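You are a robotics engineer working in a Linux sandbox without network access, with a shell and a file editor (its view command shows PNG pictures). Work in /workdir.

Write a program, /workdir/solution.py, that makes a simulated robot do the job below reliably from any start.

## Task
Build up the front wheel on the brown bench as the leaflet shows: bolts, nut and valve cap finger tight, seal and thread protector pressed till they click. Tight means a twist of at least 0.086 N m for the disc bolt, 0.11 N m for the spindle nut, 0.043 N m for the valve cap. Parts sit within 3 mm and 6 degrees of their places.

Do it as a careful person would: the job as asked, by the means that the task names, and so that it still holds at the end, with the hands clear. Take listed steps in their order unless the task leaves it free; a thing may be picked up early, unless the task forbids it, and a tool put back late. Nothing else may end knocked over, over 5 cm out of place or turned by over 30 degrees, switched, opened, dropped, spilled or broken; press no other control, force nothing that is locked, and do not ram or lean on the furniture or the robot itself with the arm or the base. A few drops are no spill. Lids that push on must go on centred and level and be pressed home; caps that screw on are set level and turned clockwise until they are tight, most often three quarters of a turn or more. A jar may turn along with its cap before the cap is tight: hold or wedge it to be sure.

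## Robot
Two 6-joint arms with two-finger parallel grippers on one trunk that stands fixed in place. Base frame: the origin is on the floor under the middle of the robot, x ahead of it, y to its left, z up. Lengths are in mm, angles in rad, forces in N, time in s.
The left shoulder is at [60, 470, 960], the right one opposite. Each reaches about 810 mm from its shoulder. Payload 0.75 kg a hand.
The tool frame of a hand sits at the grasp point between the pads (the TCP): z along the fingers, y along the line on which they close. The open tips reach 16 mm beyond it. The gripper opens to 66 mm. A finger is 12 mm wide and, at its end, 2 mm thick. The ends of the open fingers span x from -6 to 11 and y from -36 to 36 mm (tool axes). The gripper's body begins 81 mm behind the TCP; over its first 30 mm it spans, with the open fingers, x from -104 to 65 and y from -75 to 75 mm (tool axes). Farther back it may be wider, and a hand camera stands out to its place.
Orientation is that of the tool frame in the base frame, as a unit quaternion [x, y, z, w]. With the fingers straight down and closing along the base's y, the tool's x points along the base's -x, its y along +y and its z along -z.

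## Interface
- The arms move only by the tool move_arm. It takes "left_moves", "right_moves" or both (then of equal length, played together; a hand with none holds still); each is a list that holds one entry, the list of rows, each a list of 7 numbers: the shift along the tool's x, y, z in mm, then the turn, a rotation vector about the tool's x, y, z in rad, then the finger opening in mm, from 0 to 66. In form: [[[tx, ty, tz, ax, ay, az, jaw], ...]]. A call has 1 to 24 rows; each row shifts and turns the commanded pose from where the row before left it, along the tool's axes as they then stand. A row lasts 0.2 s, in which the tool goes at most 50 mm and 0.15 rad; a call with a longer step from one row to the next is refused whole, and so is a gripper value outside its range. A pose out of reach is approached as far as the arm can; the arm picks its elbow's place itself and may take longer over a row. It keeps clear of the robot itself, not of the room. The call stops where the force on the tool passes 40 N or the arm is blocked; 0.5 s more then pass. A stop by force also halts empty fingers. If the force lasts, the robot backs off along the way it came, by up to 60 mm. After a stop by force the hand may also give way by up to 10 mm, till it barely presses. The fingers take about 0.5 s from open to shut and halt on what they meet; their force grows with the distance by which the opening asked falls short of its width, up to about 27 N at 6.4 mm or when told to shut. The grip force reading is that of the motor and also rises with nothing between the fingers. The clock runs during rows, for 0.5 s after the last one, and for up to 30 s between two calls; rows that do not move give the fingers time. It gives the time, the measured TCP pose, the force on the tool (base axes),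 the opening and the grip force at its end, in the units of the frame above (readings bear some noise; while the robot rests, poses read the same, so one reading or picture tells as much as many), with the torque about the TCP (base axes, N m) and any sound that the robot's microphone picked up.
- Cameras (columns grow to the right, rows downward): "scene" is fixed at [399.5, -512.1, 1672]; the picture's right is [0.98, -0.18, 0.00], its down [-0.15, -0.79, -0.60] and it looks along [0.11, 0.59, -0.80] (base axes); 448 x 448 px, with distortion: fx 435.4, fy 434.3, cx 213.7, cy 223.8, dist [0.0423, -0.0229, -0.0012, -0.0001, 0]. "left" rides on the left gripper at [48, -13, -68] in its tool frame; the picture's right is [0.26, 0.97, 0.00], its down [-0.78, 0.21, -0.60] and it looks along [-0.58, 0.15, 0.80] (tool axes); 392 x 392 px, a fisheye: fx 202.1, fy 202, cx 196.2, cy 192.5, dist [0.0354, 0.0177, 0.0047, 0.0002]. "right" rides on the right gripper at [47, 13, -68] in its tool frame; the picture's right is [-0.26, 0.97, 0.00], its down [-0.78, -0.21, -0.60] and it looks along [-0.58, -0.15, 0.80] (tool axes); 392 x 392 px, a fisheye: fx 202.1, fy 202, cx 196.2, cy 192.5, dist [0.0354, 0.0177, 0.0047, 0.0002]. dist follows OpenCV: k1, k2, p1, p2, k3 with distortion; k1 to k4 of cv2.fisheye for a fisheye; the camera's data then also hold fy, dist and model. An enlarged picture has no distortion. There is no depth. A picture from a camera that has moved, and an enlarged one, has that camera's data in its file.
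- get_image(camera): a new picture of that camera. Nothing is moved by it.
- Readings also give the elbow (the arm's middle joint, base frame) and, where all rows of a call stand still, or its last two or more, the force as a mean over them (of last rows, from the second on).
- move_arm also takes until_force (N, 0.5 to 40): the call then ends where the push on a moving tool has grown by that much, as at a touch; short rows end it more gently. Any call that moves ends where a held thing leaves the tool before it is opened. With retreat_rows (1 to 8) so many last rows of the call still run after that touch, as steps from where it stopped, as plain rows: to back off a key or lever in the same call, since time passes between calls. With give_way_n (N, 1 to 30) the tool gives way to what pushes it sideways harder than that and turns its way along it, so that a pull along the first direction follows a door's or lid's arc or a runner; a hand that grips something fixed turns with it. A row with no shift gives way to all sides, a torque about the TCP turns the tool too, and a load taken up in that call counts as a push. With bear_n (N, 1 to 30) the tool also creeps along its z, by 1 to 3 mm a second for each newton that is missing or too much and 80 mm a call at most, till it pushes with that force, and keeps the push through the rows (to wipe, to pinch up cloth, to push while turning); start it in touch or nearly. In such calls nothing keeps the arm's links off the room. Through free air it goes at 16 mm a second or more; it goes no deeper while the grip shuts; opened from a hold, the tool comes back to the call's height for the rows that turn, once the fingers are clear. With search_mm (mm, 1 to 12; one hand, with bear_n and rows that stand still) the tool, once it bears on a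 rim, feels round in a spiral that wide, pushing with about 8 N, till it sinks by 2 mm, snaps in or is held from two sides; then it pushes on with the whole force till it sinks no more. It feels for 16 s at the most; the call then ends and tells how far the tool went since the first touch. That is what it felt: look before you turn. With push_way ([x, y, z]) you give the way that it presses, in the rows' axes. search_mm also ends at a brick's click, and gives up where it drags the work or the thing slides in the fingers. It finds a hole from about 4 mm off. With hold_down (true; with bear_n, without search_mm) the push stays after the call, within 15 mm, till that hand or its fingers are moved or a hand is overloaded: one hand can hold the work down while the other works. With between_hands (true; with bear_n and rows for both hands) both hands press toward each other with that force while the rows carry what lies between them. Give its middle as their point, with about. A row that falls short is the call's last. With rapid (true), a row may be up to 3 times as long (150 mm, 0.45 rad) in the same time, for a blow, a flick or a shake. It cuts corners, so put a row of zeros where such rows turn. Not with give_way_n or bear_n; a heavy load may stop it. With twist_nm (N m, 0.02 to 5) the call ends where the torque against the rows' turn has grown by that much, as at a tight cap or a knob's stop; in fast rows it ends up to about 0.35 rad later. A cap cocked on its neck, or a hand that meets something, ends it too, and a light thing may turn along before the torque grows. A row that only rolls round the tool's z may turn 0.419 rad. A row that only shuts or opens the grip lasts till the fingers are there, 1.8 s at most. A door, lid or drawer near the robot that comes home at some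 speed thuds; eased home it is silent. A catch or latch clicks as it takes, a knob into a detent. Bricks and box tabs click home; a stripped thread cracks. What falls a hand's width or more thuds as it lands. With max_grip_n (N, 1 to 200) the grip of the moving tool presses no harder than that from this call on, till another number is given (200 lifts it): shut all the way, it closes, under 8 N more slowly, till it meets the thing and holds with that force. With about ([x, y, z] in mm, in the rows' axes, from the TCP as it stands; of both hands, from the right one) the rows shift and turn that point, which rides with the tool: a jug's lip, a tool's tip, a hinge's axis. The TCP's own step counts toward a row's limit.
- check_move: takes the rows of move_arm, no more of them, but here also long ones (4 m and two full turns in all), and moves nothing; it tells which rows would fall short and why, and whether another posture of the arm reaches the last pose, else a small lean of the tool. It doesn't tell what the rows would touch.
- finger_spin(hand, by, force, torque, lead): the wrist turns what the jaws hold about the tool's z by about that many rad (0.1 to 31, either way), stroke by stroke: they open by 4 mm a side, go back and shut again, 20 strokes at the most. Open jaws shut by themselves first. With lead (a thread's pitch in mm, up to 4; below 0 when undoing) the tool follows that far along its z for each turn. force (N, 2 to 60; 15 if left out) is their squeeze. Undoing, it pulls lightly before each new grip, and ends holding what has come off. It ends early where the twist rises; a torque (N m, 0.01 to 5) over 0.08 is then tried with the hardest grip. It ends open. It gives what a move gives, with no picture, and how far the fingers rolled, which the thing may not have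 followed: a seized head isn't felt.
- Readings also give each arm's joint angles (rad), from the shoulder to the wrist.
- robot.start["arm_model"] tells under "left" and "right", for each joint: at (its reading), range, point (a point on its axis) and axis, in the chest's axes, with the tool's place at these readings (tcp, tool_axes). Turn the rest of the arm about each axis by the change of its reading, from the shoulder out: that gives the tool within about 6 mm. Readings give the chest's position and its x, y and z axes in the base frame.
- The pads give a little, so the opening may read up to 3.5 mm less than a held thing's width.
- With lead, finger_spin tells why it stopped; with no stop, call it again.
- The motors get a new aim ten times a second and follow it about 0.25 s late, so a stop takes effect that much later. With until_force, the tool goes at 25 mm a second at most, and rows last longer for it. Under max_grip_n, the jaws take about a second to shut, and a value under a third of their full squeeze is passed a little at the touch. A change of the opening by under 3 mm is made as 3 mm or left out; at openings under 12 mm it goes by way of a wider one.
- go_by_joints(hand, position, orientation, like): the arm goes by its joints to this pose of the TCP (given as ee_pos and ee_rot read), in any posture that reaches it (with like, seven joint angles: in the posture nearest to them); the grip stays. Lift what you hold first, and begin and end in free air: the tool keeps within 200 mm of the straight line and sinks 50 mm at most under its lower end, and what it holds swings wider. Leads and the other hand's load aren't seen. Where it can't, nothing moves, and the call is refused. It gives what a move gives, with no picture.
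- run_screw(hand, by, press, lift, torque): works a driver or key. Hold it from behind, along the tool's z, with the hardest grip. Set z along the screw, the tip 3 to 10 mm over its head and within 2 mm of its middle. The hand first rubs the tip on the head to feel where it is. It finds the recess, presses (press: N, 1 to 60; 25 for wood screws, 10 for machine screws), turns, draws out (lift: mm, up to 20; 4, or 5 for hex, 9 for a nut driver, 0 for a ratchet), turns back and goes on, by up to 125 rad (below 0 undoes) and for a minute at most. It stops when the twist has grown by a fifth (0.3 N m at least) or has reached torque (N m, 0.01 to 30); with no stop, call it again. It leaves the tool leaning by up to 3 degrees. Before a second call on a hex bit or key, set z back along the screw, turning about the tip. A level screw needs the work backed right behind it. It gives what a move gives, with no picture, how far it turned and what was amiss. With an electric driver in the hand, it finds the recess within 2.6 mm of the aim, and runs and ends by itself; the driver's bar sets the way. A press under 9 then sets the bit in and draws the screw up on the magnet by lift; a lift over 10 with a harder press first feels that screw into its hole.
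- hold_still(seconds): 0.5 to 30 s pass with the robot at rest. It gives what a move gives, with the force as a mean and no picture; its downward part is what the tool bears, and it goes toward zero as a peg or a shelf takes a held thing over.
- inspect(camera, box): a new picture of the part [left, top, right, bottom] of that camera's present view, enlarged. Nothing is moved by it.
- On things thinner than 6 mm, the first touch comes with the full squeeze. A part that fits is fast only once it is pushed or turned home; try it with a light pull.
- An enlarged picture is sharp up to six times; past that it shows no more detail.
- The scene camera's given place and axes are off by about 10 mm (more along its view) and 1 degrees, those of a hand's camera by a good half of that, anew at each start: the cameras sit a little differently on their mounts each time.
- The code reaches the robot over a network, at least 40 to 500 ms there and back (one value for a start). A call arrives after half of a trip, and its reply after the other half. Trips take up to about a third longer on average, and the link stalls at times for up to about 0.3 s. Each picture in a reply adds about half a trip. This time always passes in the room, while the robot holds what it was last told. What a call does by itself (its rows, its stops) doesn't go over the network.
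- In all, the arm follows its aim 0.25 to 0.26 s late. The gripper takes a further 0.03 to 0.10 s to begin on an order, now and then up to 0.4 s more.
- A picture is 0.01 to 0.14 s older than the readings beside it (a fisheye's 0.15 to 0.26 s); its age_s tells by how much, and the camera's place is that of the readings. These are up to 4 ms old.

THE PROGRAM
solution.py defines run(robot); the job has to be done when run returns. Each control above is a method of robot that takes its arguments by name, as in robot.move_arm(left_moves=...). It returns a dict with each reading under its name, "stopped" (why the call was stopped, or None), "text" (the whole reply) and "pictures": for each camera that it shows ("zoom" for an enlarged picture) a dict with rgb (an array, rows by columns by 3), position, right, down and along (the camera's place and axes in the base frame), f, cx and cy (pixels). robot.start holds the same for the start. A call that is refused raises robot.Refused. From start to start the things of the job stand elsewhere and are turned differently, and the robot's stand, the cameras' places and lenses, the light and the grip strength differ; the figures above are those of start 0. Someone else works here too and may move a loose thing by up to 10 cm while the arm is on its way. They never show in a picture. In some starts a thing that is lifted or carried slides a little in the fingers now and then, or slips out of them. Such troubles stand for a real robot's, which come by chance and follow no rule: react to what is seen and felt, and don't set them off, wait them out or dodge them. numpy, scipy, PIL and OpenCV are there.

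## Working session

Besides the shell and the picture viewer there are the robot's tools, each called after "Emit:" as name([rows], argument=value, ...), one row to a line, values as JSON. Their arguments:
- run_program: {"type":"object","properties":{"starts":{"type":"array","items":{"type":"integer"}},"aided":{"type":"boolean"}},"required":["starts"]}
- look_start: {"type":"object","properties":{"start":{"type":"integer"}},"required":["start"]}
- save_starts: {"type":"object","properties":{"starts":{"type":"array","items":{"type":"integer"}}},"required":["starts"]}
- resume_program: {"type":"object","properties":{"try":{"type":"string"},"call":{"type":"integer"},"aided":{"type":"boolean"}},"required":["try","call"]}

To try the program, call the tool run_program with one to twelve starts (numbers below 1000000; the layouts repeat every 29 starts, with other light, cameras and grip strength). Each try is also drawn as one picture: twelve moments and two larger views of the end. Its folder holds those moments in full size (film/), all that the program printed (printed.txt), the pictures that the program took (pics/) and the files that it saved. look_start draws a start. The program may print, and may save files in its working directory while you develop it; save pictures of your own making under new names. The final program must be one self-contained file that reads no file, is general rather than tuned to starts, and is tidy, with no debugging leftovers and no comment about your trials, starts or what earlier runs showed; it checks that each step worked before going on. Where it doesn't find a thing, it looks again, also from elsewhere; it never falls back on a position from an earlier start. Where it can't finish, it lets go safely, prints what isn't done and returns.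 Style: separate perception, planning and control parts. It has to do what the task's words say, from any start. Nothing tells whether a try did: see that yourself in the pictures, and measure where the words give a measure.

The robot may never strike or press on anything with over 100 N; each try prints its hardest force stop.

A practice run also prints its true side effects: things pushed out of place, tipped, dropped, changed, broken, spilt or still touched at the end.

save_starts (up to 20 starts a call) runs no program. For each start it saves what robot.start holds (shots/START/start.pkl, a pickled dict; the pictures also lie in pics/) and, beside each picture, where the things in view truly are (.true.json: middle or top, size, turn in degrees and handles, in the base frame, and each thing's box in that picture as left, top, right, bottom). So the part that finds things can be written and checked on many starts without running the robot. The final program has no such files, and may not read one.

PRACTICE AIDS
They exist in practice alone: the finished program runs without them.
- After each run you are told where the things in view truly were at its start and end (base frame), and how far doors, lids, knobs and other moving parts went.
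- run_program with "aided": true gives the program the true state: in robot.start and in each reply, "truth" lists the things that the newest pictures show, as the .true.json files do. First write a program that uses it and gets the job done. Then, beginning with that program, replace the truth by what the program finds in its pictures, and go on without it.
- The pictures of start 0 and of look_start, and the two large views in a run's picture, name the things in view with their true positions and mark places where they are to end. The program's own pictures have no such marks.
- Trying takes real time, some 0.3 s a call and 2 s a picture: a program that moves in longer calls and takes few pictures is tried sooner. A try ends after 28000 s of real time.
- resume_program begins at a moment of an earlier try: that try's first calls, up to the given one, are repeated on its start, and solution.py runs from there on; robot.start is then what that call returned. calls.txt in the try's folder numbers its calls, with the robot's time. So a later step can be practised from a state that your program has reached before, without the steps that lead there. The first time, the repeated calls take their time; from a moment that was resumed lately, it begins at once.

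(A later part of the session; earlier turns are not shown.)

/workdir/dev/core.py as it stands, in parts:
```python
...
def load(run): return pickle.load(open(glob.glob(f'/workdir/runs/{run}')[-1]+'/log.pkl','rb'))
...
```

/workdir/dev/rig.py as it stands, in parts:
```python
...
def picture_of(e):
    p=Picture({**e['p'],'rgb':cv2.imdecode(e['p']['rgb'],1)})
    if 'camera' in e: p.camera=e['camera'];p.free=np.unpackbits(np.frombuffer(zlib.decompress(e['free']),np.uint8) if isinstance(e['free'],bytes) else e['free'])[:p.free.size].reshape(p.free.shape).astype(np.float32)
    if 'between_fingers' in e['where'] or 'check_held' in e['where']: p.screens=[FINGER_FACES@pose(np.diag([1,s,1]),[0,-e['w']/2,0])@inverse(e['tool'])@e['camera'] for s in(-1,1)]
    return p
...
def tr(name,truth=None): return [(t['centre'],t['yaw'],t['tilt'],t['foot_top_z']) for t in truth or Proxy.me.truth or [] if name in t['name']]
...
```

```bash
cd /workdir; cat src/c_vision.py; cat dev/main.py; cat dev/rig.py
```

```text
# =====================================================================================
# Perception: pictures, and fitting the known shapes to their edges
# =====================================================================================

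class Picture:
    """A picture with its lens. `camera` is the best known pose, `reported` the robot's own."""

    def __init__(self, data):
        self.data, self.rgb = data, data["rgb"]
        u, _, v = np.linalg.svd(np.c_[data["right"], data["down"], data["along"]])
        self.reported = self.camera = pose(u @ v, data["position"])
        self.size, self.centre = self.rgb.shape[1], np.array([data["cx"], data["cy"]]) - 0.5
        self.tone = cv2.GaussianBlur(16 * np.sqrt(self.rgb.astype(np.float32) + 5), (0, 0), 0.8)
        self.free = np.zeros(self.rgb.shape[:2], np.float32)
        self.free[2:-2, 2:-2] = 1
        self.screens = []

    def lens(self, points):
        """Pixels of points that are given in the camera's own axes."""
        d = self.data
        xy = points[..., :2] / np.maximum(points[..., 2:], 1e-3)
        if d.get("model") == "fisheye":
            angle = np.arctan2(length(points[..., :2]), points[..., 2])[..., None]
            xy = unit(points[..., :2]) * angle * np.polyval([*d["dist"][::-1], 1], angle ** 2)
        elif "dist" in d:
            k1, k2, _, _, k3 = d["dist"]
            xy = xy * np.polyval([k3, k2, k1, 1], np.minimum(length(xy) ** 2, 1))[..., None]
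        return xy * [d["f"], d.get("fy", d["f"])] + self.centre

    def pixels(self, points):
        return self.lens(apply(inverse(self.camera), points))

    def at_height(self, pixel, z):
        """Where the ray through a pixel of an enlarged picture meets the level z."""
        ray = self.camera[:3, :3] @ [*(pixel - self.centre), self.data["f"]]
        return self.camera[:3, 3] + ray * (z - self.camera[2, 3]) / ray[2]

    def on_level(self, point, z):
        """The place on the level z that shows where this point does."""
        eye = self.camera[:3, 3]
        return eye + (point - eye) * (z - eye[2]) / (point - eye)[2]

    def scale_at(self, point):
        """Pixels to the mm."""
        return self.data["f"] / max(apply(inverse(self.camera), point)[2], 1.0)

    def hide(self, points, margin=2):
        """Leaves out what the hull of these points covers."""
        hull = cv2.convexHull(np.clip(self.pixels(points), -9000, 9000).astype(np.int32))
        cv2.fillConvexPoly(self.free, hull, 0)
        cv2.polylines(self.free, [hull], True, 0, 2 * margin + 1)

    def keep(self, points):
        """Leaves out all but what the hull of these points covers."""
        before = self.free.copy()
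        self.hide(points, 0)
        self.free = before - self.free

    def unscreened(self, points):
        """Which points, in the camera's axes, lie behind none of the screens (convex bodies)."""
        shown = np.ones(len(points), bool)
        for faces in self.screens:
            rates = points @ faces[:, :3].T + 1e-9
            crossings = -faces[:, 3] / rates
            shown &= (np.where(rates < 0, crossings, 0).max(1)
                      > np.where(rates > 0, crossings, 1).min(1).clip(max=0.98))
        return shown

    @staticmethod
    def sample(layer, pixels):
        flat = np.clip(pixels, -9, 9000).astype(np.float32).reshape(-1, pixels.shape[-2], 2)
        out = [cv2.remap(layer, flat[i:i + 30000], None, cv2.INTER_LINEAR,
                         borderMode=cv2.BORDER_REPLICATE) for i in range(0, len(flat), 30000)]
        return np.concatenate(out).reshape(pixels.shape[:-1] + layer.shape[2:])

    def contrast(self, pixels, normals, gap=1.0):
        """Size of the step in colour across each of these edge points."""
        step = (self.sample(self.tone, pixels + gap * normals)
                - self.sample(self.tone, pixels - gap * normals))
        return colour_step(step) * self.sample(self.free, pixels)

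    def colour(self, points):
        """Median colour at those of the points that are in view, or None."""
        pixels = self.pixels(points)
        seen = self.sample(self.free, pixels) > 0.5
        if seen.mean() < 0.25:
            return None
        return np.median(self.sample(self.rgb, pixels)[seen], axis=0)


def colour_step(step):
    """Size of a difference in tone, with a change of hue counting more than one of shade."""
    grey = step.mean(-1)
    return np.sqrt(grey ** 2 + 3 * ((step - grey[..., None]) ** 2).mean(-1))


@dataclass
class Shape:
    """The edges by which a thing is known, in its own frame, and what may hide them."""
    edges: np.ndarray = field(default_factory=lambda: np.zeros((0, 6)))
    walls: tuple = ()
    solids: tuple = ()

    def __add__(self, other):
        return Shape(np.vstack([self.edges, other.edges]), self.walls + other.walls,
                     self.solids + other.solids)

    def narrowed(self, factor):
        """The same shape squashed along y."""
        return Shape(self.edges * np.tile([1, factor, 1], 2), (),
                     tuple((x, y, factor * r, low, high) for x, y, r, low, high in self.solids))

    def moved(self, frame):
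        """Its edges after a change of pose."""
        return Shape(np.hstack([apply(frame, self.edges[:, :3]),
                                self.edges[:, 3:] @ frame[:3, :3].T]))

    def above(self, z):
        return Shape(self.edges[self.edges[:, 2] > z],
                     tuple((x, y, r, max(low, z), high) for x, y, r, low, high in self.walls
                           if high > z + 3), self.solids)

    def seen_from(self, eye):
        """Points and directions of the edges and outlines that show from there."""
        edges = [self.edges]
        for x, y, radius, low, high in self.walls:
            toward = eye[:2] - [x, y]
            spread = np.arccos(min(radius / length(toward), 1))
            for side in (-spread, spread):
                foot = radius * level(heading(toward) + side) + [x, y, 0]
                edges.append(line(foot + low * UP, foot + high * UP).edges)
        edges = np.vstack(edges)
        points, sight = edges[:, :3], eye - edges[:, :3]
        shown = np.ones(len(edges), bool)
        for x, y, radius, low, high in self.solids:
            ends = np.sort((np.array([low + 0.2, high - 0.2]) - points[:, 2:])
                           / (sight[:, 2:] + 1e-9)).clip(0, 1)
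            to_axis = [x, y] - points[:, :2]
            t = ((to_axis * sight[:, :2]).sum(1) / (length(sight[:, :2]) ** 2 + 1e-9))
            gap = length(to_axis - t.clip(ends[:, 0], ends[:, 1])[:, None] * sight[:, :2])
            shown &= (gap > radius - 0.15) | (ends[:, 0] == ends[:, 1])
        return edges[shown, :3], edges[shown, 3:]


def line(a, b, spacing=1.5):
    a, b = np.array(a, float), np.array(b, float)
    count = max(2, int(length(b - a) / spacing))
    t = (np.arange(count)[:, None] + 1) / (count + 1)
    return Shape(np.hstack([a + t * (b - a), np.tile(unit(b - a), (count, 1))]))


def ring(radius, z, at=(0, 0), count=None):
    angles = np.linspace(0, 2 * np.pi, count or int(16 + 2 * radius), endpoint=False)
    return Shape(np.hstack([radius * level(angles) + [at[0], at[1], z], level(angles + np.pi / 2)]))


def arc(radius, start, end, count=6):
    angles = np.linspace(start, end, count)
    return Shape(np.hstack([radius * level(angles), level(angles + np.pi / 2)]))


def polygon(corners, spacing=1.5):
    return sum((line(a, b, spacing) for a, b in zip(corners, np.roll(corners, -1, 0))), Shape())


def hexagon(across, z):
    """Its flats face along y."""
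    return polygon(across / np.sqrt(3) * level(SIXTHS) + z * UP, 1.2)


def solid(radius, low, high, at=(0, 0)):
    return Shape(solids=((at[0], at[1], radius, low, high),))


def wall(radius, low, high, at=(0, 0)):
    return Shape(walls=((at[0], at[1], radius, low, high),)) + solid(radius, low, high, at)


@dataclass
class Fit:
    """A shape matched in a picture: its pose, the same from the camera, and how sure it is."""
    pose: np.ndarray
    from_camera: np.ndarray
    information: np.ndarray
    support: float
    in_view: float

    def good(self, support=0.6, in_view=0.4):
        return self.support >= support and self.in_view >= in_view


def outline(picture, shape, from_camera):
    """The shape's points that face the camera, their pixels and the edges' normals there."""
    points, along = shape.seen_from(inverse(from_camera)[:3, 3])
    shown = picture.unscreened(apply(from_camera, points))
    points, along = points[shown], along[shown]
    pixels = picture.lens(apply(from_camera, points))
    tangents = unit(picture.lens(apply(from_camera, points + 0.05 * along)) - pixels)
    return points, pixels, tangents[:, ::-1] * [1, -1]


def nearest_edges(picture, pixels, normals, reach):
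    """For each point the distance to the likeliest edge along its normal, and a weight."""
    half = np.ceil(2.5 * reach) + 3
    offsets = np.arange(-half, half + 0.1, 0.5)
    probes = pixels[:, None] + offsets[:, None] * normals[:, None]
    tones = picture.sample(picture.tone, probes)
    slope = colour_step(tones[:, 4:] - tones[:, :-4])
    before, here, after, offsets = slope[:, :-2], slope[:, 1:-1], slope[:, 2:], offsets[3:-3]
    peaks = (here > before) & (here >= after) & (here > 3.5)
    peaks &= picture.sample(picture.free, probes)[:, 3:-3] > 0.99
    score = peaks * np.minimum(here, 40) * np.exp(-0.5 * (offsets / reach) ** 2)
    best = np.arange(len(pixels)), score.argmax(1)
    bend = np.minimum(before[best] - 2 * here[best] + after[best], -1e-6)
    found = score[best] > 0
    distance = offsets[best[1]] + 0.25 * (before[best] - after[best]) / bend
    return np.where(found, distance, 0), found * np.minimum(here[best] / 15, 1)


def fit_shape(picture, shape, guess, slack, reaches=(3, 2, 2, 1.5, 1, 1)):
    """Moves the shape from a guess onto the picture's edges; slack is the guess's spread."""
    start = from_camera = inverse(picture.camera) @ guess
    prior = np.diag(1 / np.square(slack))
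    for reach in reaches:
        points, pixels, normals = outline(picture, shape, from_camera)
        free = picture.sample(picture.free, pixels) > 0.5 if len(points) else np.zeros(1, bool)
        if free.sum() < 8:
            return Fit(guess, start, np.zeros((6, 6)), 0.0, 0.0)
        points, pixels, normals = points[free], pixels[free], normals[free]
        distance, weight = nearest_edges(picture, pixels, normals, reach)
        pull = np.stack([((picture.lens(apply(from_camera, points + 0.01 * axis)) - pixels)
                          * normals).sum(1) / 0.01 for axis in np.eye(3)], 1)
        slopes = np.hstack([pull, np.cross(points, pull)])
        step, drift = np.zeros(6), twist_between(start, from_camera)
        for _ in range(4):
            trust = weight / (1 + ((distance - slopes @ step) / (0.5 * reach)) ** 2) / reach ** 2
            information = slopes.T @ (slopes * trust[:, None])
            step = np.linalg.solve(information + prior,
                                   slopes.T @ (trust * distance) - prior @ drift)
        from_camera = nudged(from_camera, step)
    found = picture.camera @ from_camera
    limit = max(0.9, 0.3 * picture.scale_at(found[:3, 3]))
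    on_edge = (weight > 0.3) & (np.abs(distance - slopes @ step) < limit)
    return Fit(found, from_camera, information, on_edge.mean(), free.mean())


def edge_score(picture, shape, guess, gap=1.5):
    """How well the shape in this pose lies on edges, from 0 to 1."""
    _, pixels, normals = outline(picture, shape, inverse(picture.camera) @ guess)
    contrast = picture.contrast(pixels, normals, gap)
    return (contrast / (contrast + 10)).mean()


def sweep_shape(picture, shape, guesses, reach, gap=1.5, keep=1):
    """Slides each guess level by up to reach mm; gives the poses that lie best on edges."""
    found = []
    for guess in guesses:
        points, pixels, normals = outline(picture, shape, inverse(picture.camera) @ guess)
        if not len(points):
            continue
        thin = slice(None, None, max(1, len(points) // 70))
        middle = apply(guess, [0, 0, np.median(points[:, 2])])
        half = min(reach * picture.scale_at(middle), picture.size / 2)
        steps = np.arange(-np.ceil(half / gap), np.ceil(half / gap) + 1) * gap
        shifts = np.stack(np.meshgrid(steps, steps), -1).reshape(-1, 2)
        shifts = shifts[length(shifts) <= half + gap]
        contrast = picture.contrast(pixels[thin] + shifts[:, None], normals[thin], gap)
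        score = (contrast / (contrast + 15)).mean(1)
        for _ in range(keep):
            best = score.argmax()
            place = picture.at_height(picture.pixels(middle) + shifts[best], middle[2])
            found.append((score[best], shifted(guess, place - middle)))
            score[length(shifts - shifts[best]) < 4 * gap] = 0
    return [guess for _, guess in sorted(found, key=lambda item: -item[0])]


def search_shape(picture, shape, guesses, reach, slack, tries=4, gap=2.0):
    """The best fit of a shape within reach mm of any of the guesses."""
    starts = sweep_shape(picture, shape, guesses, reach, gap, keep=2)[:tries] or guesses[:1]
    fits = [fit_shape(picture, shape, start, slack) for start in starts]
    return max(fits, key=lambda fit: fit.support * min(fit.in_view, 0.6))


def spot_rings(picture, middle, reach, radii, grain=0.5, count=6):
    """Places on the level of middle round which edges run at these radii, with their scores."""
    def square(half):
        steps = np.arange(-int(half / grain), int(half / grain) + 1) * grain
        return steps + 1j * steps[:, None]

    grid, spokes = square(reach + max(radii)), square(max(radii) + 3 * grain)
    places = middle + np.stack([grid.real, grid.imag, 0 * grid.real], -1)
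    pixels = picture.pixels(places)
    along_y, along_x = np.gradient(picture.sample(picture.tone, pixels), axis=(0, 1))
    edges = ((along_x + 1j * along_y) ** 2).mean(-1)
    edges *= picture.sample(picture.free, pixels) / (np.abs(edges) + 9)
    band = sum(np.exp(-0.5 * ((np.abs(spokes) - r) / grain) ** 2) / r for r in radii)
    kernel = band / band.sum() * np.exp(2j * np.angle(spokes))
    score = cv2.filter2D(edges.real, -1, kernel.real) + cv2.filter2D(edges.imag, -1, kernel.imag)
    peaks = (score == cv2.dilate(score, np.ones((15, 15)))) & (np.abs(grid) < reach)
    order = np.argsort(-score[peaks])[:count]
    return list(zip(places[peaks][order], score[peaks][order]))


import sys; sys.path.insert(0,'/workdir/dev')
from rig import *
OLD={'bearings':0,'survey':1,'tube':2,'bearing':3,'seal':4,'brought':4,'disc':5}
@guarded
def run(robot):
    shop=auto(robot);S=leaflet(shop)
    shop.mounted=getattr(shop,'mounted',[])
    k=-1 if shop.stage is None else OLD.get(shop.stage,shop.stage)
    for i,(n,f) in list(enumerate(S))[k+1:int(open("/workdir/dev/upto").read())+1]:
        t=carry_out(shop,f)
        if t: raise t
        checkpoint(shop,i)
    shop.clear_hands();[h.park() for h in shop.hands];print('ALL DONE')
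"""dev harness: logs calls, pictures and fits; checkpoints"""
from core import *
import core, zlib, io, traceback
LOG=[];KINDS={'tube':TUBE,'bearing':BEARING,'seal':SEAL,'bolt':BOLT,'collar':COLLAR,'washer':WASHER,'nut':NUT,'cap':CAP,'protector':PROTECTOR}
def start_no(): return int(''.join(ch for ch in os.getcwd().split('start')[-1].split('_')[0] if ch.isdigit()))
def where():
    f=sys._getframe(2);n=[]
    while f and f.f_code.co_name!='run': n.append(f.f_code.co_name);f=f.f_back
    return '/'.join(x for x in n[::-1] if x not in('send','command','follow','approach','<lambda>','call','logged'))
class Proxy:
    def __init__(s,robot,n=0): s._r,s.n,s.start,s.Refused,s.t=robot,n,robot.start,robot.Refused,robot.start.get('time_s',0);Proxy.me=s
    def __getattr__(s,name):
        def call(**k):
            s.n+=1;w=where()
            try: r=getattr(s._r,name)(**k)
            except s.Refused as e: LOG.append(dict(kind='refused',n=s.n,t=s.t,where=w,text=str(e)));say('refused',w[-40:],str(e)[:90]);raise
            s.t=r.get('time_s',s.t);s.truth=r.get('truth');s.reply=r
            if name in('inspect','get_image'):
                d=list(r['pictures'].values())[0];LOG.append(dict(kind='pic',n=s.n,t=s.t,where=w,h=k['camera'],id=id(d['rgb']),p={**d,'rgb':cv2.imencode('.jpg',d['rgb'],[cv2.IMWRITE_JPEG_QUALITY,92])[1]},truth=s.truth,fits=[]))
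            else:
                LOG.append(dict(kind='move',n=s.n,t=s.t,where=w,name=name,args=k,r={a:b for a,b in r.items() if a not in('pictures','truth','text')}))
                if r['stopped'] or r.get('heard'): say('>>',w[-40:],str(r['stopped'])[:80],r.get('heard') or '')
            return r
        return call
def say(*a,loud=False):
    t=f'[{Proxy.me.n} {Proxy.me.t:.0f}s] '+' '.join('%.2f'%x if isinstance(x,float) else str(x) for x in a)
    open('said.txt','a').write(t+'\n')
    if loud or a[0]=='CHECKPOINT': print(t)
core.say=say
def entry(picture): return next((e for e in LOG[::-1] if e.get('id')==id(picture.rgb)),None)
_ss=core.search_shape
def _search(picture,shape,*a,**k):
    f=_ss(picture,shape,*a,**k);e=entry(picture)
    if e is None: e=dict(kind='pic',n=Proxy.me.n,t=Proxy.me.t,where='check_fingers/x',h='x',p={**picture.data,'rgb':cv2.imencode('.png',picture.rgb)[1]},fits=[]) if hasattr(Proxy,'me') else {};LOG.append(e)
    if e: e['fits'].append((shape.edges.astype(np.float32),shape.walls,shape.solids,f.from_camera,f.support,f.in_view))
    return f
core.search_shape=search_shape=_search
_fh=core.fit_held
def _held(picture,shape,tool,hold):
    f=_fh(picture,shape,tool,hold);e=entry(picture)
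    if e: e['fits'].append((shape.edges.astype(np.float32),shape.walls,shape.solids,f.from_camera,f.support,f.in_view));e.update(hold=hold)
    return f
core.fit_held=_held
_look=Eye.look
def logged(s,X,*a,**k):
    p=_look(s,X,*a,**k);entry(p).update(camera=p.camera,free=zlib.compress(np.packbits(p.free>.5).tobytes()),w=s.arm.width,tool=s.arm.tool,at=np.array(X));return p
Eye.look=logged
_read=Arm.read
def read(s,r):
    if s.side+'_ee_pos' not in r: r=s.robot.hold_still(seconds=.5)
    _read(s,r)
    if LOG and LOG[-1]['kind']=='move' and hasattr(s,'goal'): LOG[-1].update(h=s.side,tool=s.tool,goal=s.goal,q=s.joints,aim=s.linkage.joints(s.aim),lag=s.lag.copy(),push=s.push.copy())
    return r
Arm.read=read
class P(pickle.Pickler):
    def persistent_id(s,o): return 'robot' if isinstance(o,Proxy) else o.name if isinstance(o,Kind) else None
class U(pickle.Unpickler):
    def persistent_load(s,i): return getattr(Proxy,'me',None) if i=='robot' else next(k for k in vars(core).values() if isinstance(k,Kind) and k.name==i)
def checkpoint(shop,name):
    shop.left.arm.wait();P(open(f'state_{Proxy.me.n}.pkl','wb')).dump(shop);say('CHECKPOINT',name)
def state(run,n='*'): return U(open(sorted(glob.glob(f'/workdir/runs/{run}/state_{n}.pkl'),key=os.path.getmtime)[-1],'rb')).load()
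def restore(run,n): Proxy.me.n=n;return state(run,n)
def guarded(f):
    def run(robot):
        t0=time.process_time()
        try: f(Proxy(robot))
        except Exception: say(' < '.join(f'{f.name}:{f.lineno}' for f in traceback.extract_tb(sys.exc_info()[2])[:0:-1]),repr(sys.exc_info()[1]),loud=True)
        pickle.dump(LOG,open('log.pkl','wb'));say('end; cpu',round(time.process_time()-t0))
    return run
def picture_of(e):
    p=Picture({**e['p'],'rgb':cv2.imdecode(e['p']['rgb'],1)})
    if 'camera' in e: p.camera=e['camera'];p.free=np.unpackbits(np.frombuffer(zlib.decompress(e['free']),np.uint8) if isinstance(e['free'],bytes) else e['free'])[:p.free.size].reshape(p.free.shape).astype(np.float32)
    if 'between_fingers' in e['where'] or 'check_held' in e['where']: p.screens=[FINGER_FACES@pose(np.diag([1,s,1]),[0,-e['w']/2,0])@inverse(e['tool'])@e['camera'] for s in(-1,1)]
    return p
def kind_of(name): return next((k for n,k in KINDS.items() if name.endswith(n)),None)
def true_parts(st): return [Part(kind_of(t['name']),pose(rot_z((t['yaw']+90)*DEG),[*t['centre'][:2],{BOLT:746,WASHER:754}.get(kind_of(t['name']),740)])) for n,t in things(st) if kind_of(t['name'])]
def things(st):
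    from plan1 import things;return things(st%29)
def tr(name,truth=None): return [(t['centre'],t['yaw'],t['tilt'],t['foot_top_z']) for t in truth or Proxy.me.truth or [] if name in t['name']]
def scene(X,radius):
    sc=Picture(pickle.load(open(f'/workdir/shots/{start_no()%29}/start.pkl','rb'))['pictures']['scene']);X=np.array(X,float)
    hw=max(sc.scale_at(X)*radius,20);uv=np.clip(sc.pixels(X),hw,448-hw);Proxy.me.inspect(camera='scene',box=[int(v) for v in (*(uv-hw),*(uv+hw))])
def true_room(st):
    room=Room();room.wheel=pose(at=[*HUBS[st%29],865.]);hub=room.hub;parts=true_parts(st)
    for p in parts: room.note(p)
    room.posts['hub']=[(*hub[:2],50,869),(*hub[:2],6,910),(hub[0]-171.4,hub[1]-15,4,877.2)]
    return room,hub,parts
def checkpoint(shop,name):
    shop.left.arm.wait();shop.stage=name;shop.t=Proxy.me.t;P(open(f'state_{Proxy.me.n}.pkl','wb')).dump(shop);say('cp',name);print(f'{name}@{Proxy.me.n}',end=' ')
def auto(robot):
    """the workshop of the checkpoint at which this try resumes, or a new one"""
    if robot.start['time_s']<1: shop=Workshop(robot);shop.stage=None;return shop
    for f in sorted(glob.glob(f'/workdir/runs/0[4-9]*_start{start_no()}/state_*.pkl')+glob.glob(f'/workdir/runs/[1-9]*_start{start_no()}/state_*.pkl'))[::-1]:
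        shop=U(open(f,'rb')).load()
        if np.abs(shop.left.arm.posture-robot.start['left_joint angles']).max()<.01 and abs(getattr(shop,'t',0)-robot.start['time_s'])<.6:
            robot.n=int(f.split('_')[-1][:-4]);return shop
def stages(shop,steps):
    names=[None]+[n for n,_ in steps]
    for n,f in steps[names.index(shop.stage):]:
        for k in range(3):
            try: f();break
            except Lost as e:
                say('TROUBLE',n,e,loud=True)
                if k==2: raise
                shop.recover(e)
        checkpoint(shop,n)
_say=say
def say(*a,loud=False):
    if a[0]=='TROUBLE':
        a=a+('@'+'<'.join(f.name for f in traceback.extract_tb(a[1].__traceback__)[:0:-1][:4]),);say.n=getattr(say,'n',0)+1
        pickle.dump(LOG,open('log.pkl','wb'))
        if say.n>int(open('/workdir/dev/maxtrouble').read()): _say(*a,loud=True);raise RuntimeError('dev stop')
    if a[0]=='height': a=a+([(t[3][0],t[1]) for t in tr(a[1].split()[-1]) if t[3][0]>780],)
    _say(*a,loud=loud)
core.say=say
```

```bash
cd /workdir/dev; cat show.py ed.py core.py; sed -n 100,158p ../src/a_geometry.py; cp -r ../src ../src_060
```

```text
# show.py RUN cols size [words in where] [a:b slice] [n1-n2 call range]
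from rig import *
import re
run=sys.argv[1] if sys.argv[1]!='last' else os.path.basename(sorted(glob.glob('/workdir/runs/*'))[-1])
A=sys.argv[4:];sl=[t for t in A if ':' in t];rg=[tuple(map(int,t.split('-'))) for t in A if re.fullmatch(r'\d+-\d+',t)];tags=[t for t in A if t[0].isalpha()]
ims=[]
for run in run.split(','):
  L=[e for e in load(run) if e['kind']=='pic' and 'dist' not in e['p'] and (not tags or any(t in e['where']+e['h'] for t in tags)) and (not rg or any(a<=e['n']<=b for a,b in rg))]
  if sl: L=eval('L['+sl[0]+']')
  for e in L:
    p=picture_of(e);F=sorted(e['fits'],key=lambda f:-f[4])[:1]
    im=draw(p,[(Shape(f[0].astype(float),*f[1:3]),p.camera@f[3]) for f in F if not os.environ.get('RAW')],1)
    im=cv2.resize(im,(int(sys.argv[3]),)*2,interpolation=cv2.INTER_AREA);cv2.putText(im,f"{e['n']}{e['h'][0]} {([''] + e['where'].split('/'))[-2].replace('check_','')} "+' '.join('%.2f'%f[4] for f in F),(2,12),0,.4,(255,255,0));ims.append(im)
sheet(ims,int(sys.argv[2]))
import re
def sub(f,a,b,n=1):
    f='/workdir/src/'+f if '/' not in f else f
    s=open(f).read(); assert a in s,(f,a); open(f,'w').write(s.replace(a,b,n))
def put(f,text,after=None,cls=None):
    """replaces (or inserts after `after`) the def/class that text starts with; text='name' deletes"""
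    f='/workdir/src/'+f;s=open(f).read();text=text.strip('\n')
    m=re.match(r'( *)(?:def|class) (\w+)',text);name=m.group(2) if m else text
    o=s.index('class '+cls) if cls else 0
    def span(name):
        m=re.compile(r'^( *)(?:def|class) '+name+r'\b',re.M).search(s,o)
        if not m: return None
        e=re.compile(r'\n+(?= {0,%d}[^ \n)])|\n*\Z'%len(m.group(1))).search(s,m.end());return m.start(),e.start(),e.end()
    sp=span(name)
    if not m: s=s[:sp[0]].rstrip('\n')+s[sp[1]:]
    elif sp: s=s[:sp[0]]+text+s[sp[1]:]
    else: sp=span(after);s=s[:sp[1]]+('\n\n' if m.group(1) else '\n\n\n')+text+s[sp[1]:]
    open(f,'w').write(s)
import os
os.environ.setdefault('OMP_NUM_THREADS','1');os.environ.setdefault('OPENBLAS_NUM_THREADS','1')
import glob, pickle, time, sys, json
for _f in sorted(glob.glob('/workdir/src/*.py')): exec(compile(open(_f).read(),_f,'exec'))
from PIL import Image
np.set_printoptions(precision=2,suppress=True,linewidth=200)
def sheet(ims,cols,out='/tmp/m.png',size=None):
    if size: ims=[cv2.resize(i,(size,size),interpolation=cv2.INTER_AREA if i.shape[0]>size else cv2.INTER_CUBIC) for i in ims]
    ims=list(ims)+[ims[0]*0]*(-len(ims)%cols)
    Image.fromarray(np.vstack([np.hstack(ims[i:i+cols]) for i in range(0,len(ims),cols)])).save(out)
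def draw(pic,items=(),s=2,text=''):
    im=cv2.resize(pic.rgb,None,fx=s,fy=s,interpolation=cv2.INTER_CUBIC)
    for k,(shape,P) in enumerate(items):
        _,uv,_=outline(pic,shape,inverse(pic.camera)@P)
        if not len(uv): continue
        fr=pic.sample(pic.free,uv)
        for p,f in zip(np.clip((uv+.5)*s-.5,-99,5000),fr): cv2.circle(im,(int(p[0]*16),int(p[1]*16)),12,[(0,255,0),(0,200,255),(255,0,255)][k%3] if f>.5 else (255,0,0),-1,cv2.LINE_AA,4)
    cv2.putText(im,text,(4,13*s),0,.45*s,(255,255,0),s)
    return im
def load(run): return pickle.load(open(glob.glob(f'/workdir/runs/{run}')[-1]+'/log.pkl','rb'))
LINK={'left':Linkage([60,470,960]),'right':Linkage([60,-470,960])}
MOUNT0={'left':pose(from_rotvec([-0.5434,-0.4183,1.2642]),[48.3,-12.4,-70.2]),'right':pose(from_rotvec([-0.4478,-0.5824,1.7592]),[48,12.6,-67.5])}
def show_err(c,side):
    e=c.errors[side];return f"dq {e[:6]/DEG} mount {e[6:9]} {e[9:12]/DEG} sag {e[12:]/DEG}"
def truth0(st):
    d={}
    for c in ['scene','left','right']:
        for t in json.load(open(f'/workdir/shots/{st%29}/pics/000_{c}.true.json'))['things']: d[(t['name'],tuple(t['centre']))]=t
    return list(d.values())

HUBS={0: (705, 180), 10: (705, 180), 17: (705, 230), 27: (705, 230), 3: (655, 130), 16: (655, 180), 13: (605, 130), 15: (655, 230), 24: (655, 230), 28: (655, 230), 4: (655, 280), 11: (605, 180), 12: (605, 180), 18: (605, 180), 2: (605, 230), 14: (605, 230), 20: (605, 230), 5: (605, 280), 19: (605, 280), 9: (605, 330), 1: (555, 180), 21: (555, 280), 6: (555, 230), 7: (555, 230), 8: (555, 230), 22: (555, 230), 23: (555, 230), 25: (555, 230), 26: (555, 230)}
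    return (angle + period / 2) % period - period / 2


def tilt_of(frame):
    return np.arccos(np.clip(frame[2, 2], -1, 1))


def tool_axes(yaw, lean=0.0):
    """Fingers down, closing level, their tips leaning toward the heading yaw."""
    return rot_z(yaw) @ rot_y(np.pi - lean)


class Linkage:
    """Kinematics of one arm: waist, shoulder, elbow and a ball wrist."""
    UPPER = np.array([59.55, 0.0, 300.0])
    FOREARM = 300.0
    HAND = 199.8
    CRANK = np.arctan2(UPPER[0], UPPER[2])

    def __init__(self, shoulder):
        self.shoulder = np.array(shoulder, float)

    def frames(self, q):
        """The tool's pose, and a point on each joint's axis with that axis."""
        waist = rot_z(q[0])
        upper = waist @ rot_y(q[1])
        fore = upper @ rot_y(q[2] - np.pi / 2)
        rolled = fore @ rot_x(q[3])
        bent = rolled @ rot_y(q[4])
        elbow = self.shoulder + upper @ self.UPPER
        wrist = elbow + fore[:, 0] * self.FOREARM
        tool = pose(bent @ rot_x(q[5]) @ rot_y(np.pi / 2), wrist + bent[:, 0] * self.HAND)
        points = np.array([self.shoulder, self.shoulder, elbow, wrist, wrist, wrist])
        axes = np.array([UP, upper[:, 1], fore[:, 1], fore[:, 0], rolled[:, 1], bent[:, 0]])
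        return tool, points, axes

    def tool(self, q):
        return self.frames(q)[0]

    def jacobian(self, q, at):
        _, points, axes = self.frames(q)
        return np.vstack([np.cross(axes, at - points).T, axes.T])

    def wrist(self, tool):
        """The wrist's place as seen from the shoulder."""
        return tool[:3, 3] - tool[:3, 2] * self.HAND - self.shoulder

    def joints(self, tool):
        a, b, w = length(self.UPPER), self.FOREARM, self.wrist(tool)
        bend = np.arccos(np.clip((w @ w - a * a - b * b) / (2 * a * b), -1, 1))
        waist = heading(w)
        lift = (np.arctan2(length(w[:2]), w[2]) - self.CRANK
                - np.arctan2(b * np.sin(bend), a + b * np.cos(bend)))
        fore = rot_z(waist) @ rot_y(lift + bend + self.CRANK - np.pi / 2)
        m = fore.T @ tool[:3, :3] @ rot_y(-np.pi / 2)
        return np.array([waist, lift, bend + self.CRANK, np.arctan2(m[1, 0], -m[2, 0]),
                         np.arccos(np.clip(m[0, 0], -1, 1)), np.arctan2(m[0, 1], m[0, 2])])
```

```bash
cd /workdir/dev; python3 - <<'EOF'
from rig import *
ims=[]
for run,ns in (('060_start17',(169,171,176,339,345,506)),('060_start5',(703,705,711))):
    L=load(run)
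    for e in L:
        if e['kind']=='pic' and e['n'] in ns:
            p=picture_of(e);ims.append(cv2.resize(p.rgb[...,::-1],(392,392)));print(run,e['n'],e['where'][-40:],e['at'],p.rgb.shape,[t for t in tr('bolt' if '17' in run else 'collar',e['truth']) if t[2]>30] if e['truth'] else None)
cv2.imwrite('/tmp/m.png',np.vstack([np.hstack(ims[i:i+3]) for i in (0,3,6)]))
EOF
```

```text
060_start17 169 carry_out/survey/scan/look [ 432.54 -243.1   750.  ] (392, 392, 3) [([416.0, -213.0, 749.0], -142.0, 103, [738.0, 759.0])]
060_start17 171 _out/survey/find_parts/fit_standing/look [ 398.34 -216.7   758.  ] (392, 392, 3) [([416.0, -213.0, 749.0], -142.0, 103, [738.0, 759.0])]
060_start17 176 carry_out/survey/scan/look [ 432.54 -148.1   750.  ] (392, 392, 3) [([416.0, -213.0, 749.0], -142.0, 103, [738.0, 759.0])]
060_start17 339 carry_out/survey/scan/look [ 432.54 -243.1   750.  ] (392, 392, 3) [([416.0, -213.0, 749.0], -142.0, 103, [738.0, 759.0])]
060_start17 345 carry_out/survey/scan/look [ 432.54 -148.1   750.  ] (392, 392, 3) [([416.0, -213.0, 749.0], -142.0, 103, [738.0, 759.0])]
060_start17 506 carry_out/survey/scan/look [ 432.54 -243.1   750.  ] (392, 392, 3) [([416.0, -213.0, 749.0], -142.0, 103, [738.0, 759.0])]
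060_start5 703 carry_out/recover/seek/scan/look [ 514.31 -181.57  750.  ] (392, 392, 3) [([562.0, -187.0, 751.0], 5.0, 90, [736.0, 765.0])]
060_start5 705 ecover/seek/find_parts/fit_standing/look [ 554.51 -186.37  750.75] (392, 392, 3) [([562.0, -187.0, 751.0], 5.0, 90, [736.0, 765.0])]
060_start5 711 carry_out/recover/seek/scan/look [ 609.31 -181.57  750.  ] (392, 392, 3) [([562.0, -187.0, 751.0], 5.0, 90, [736.0, 765.0])]
```

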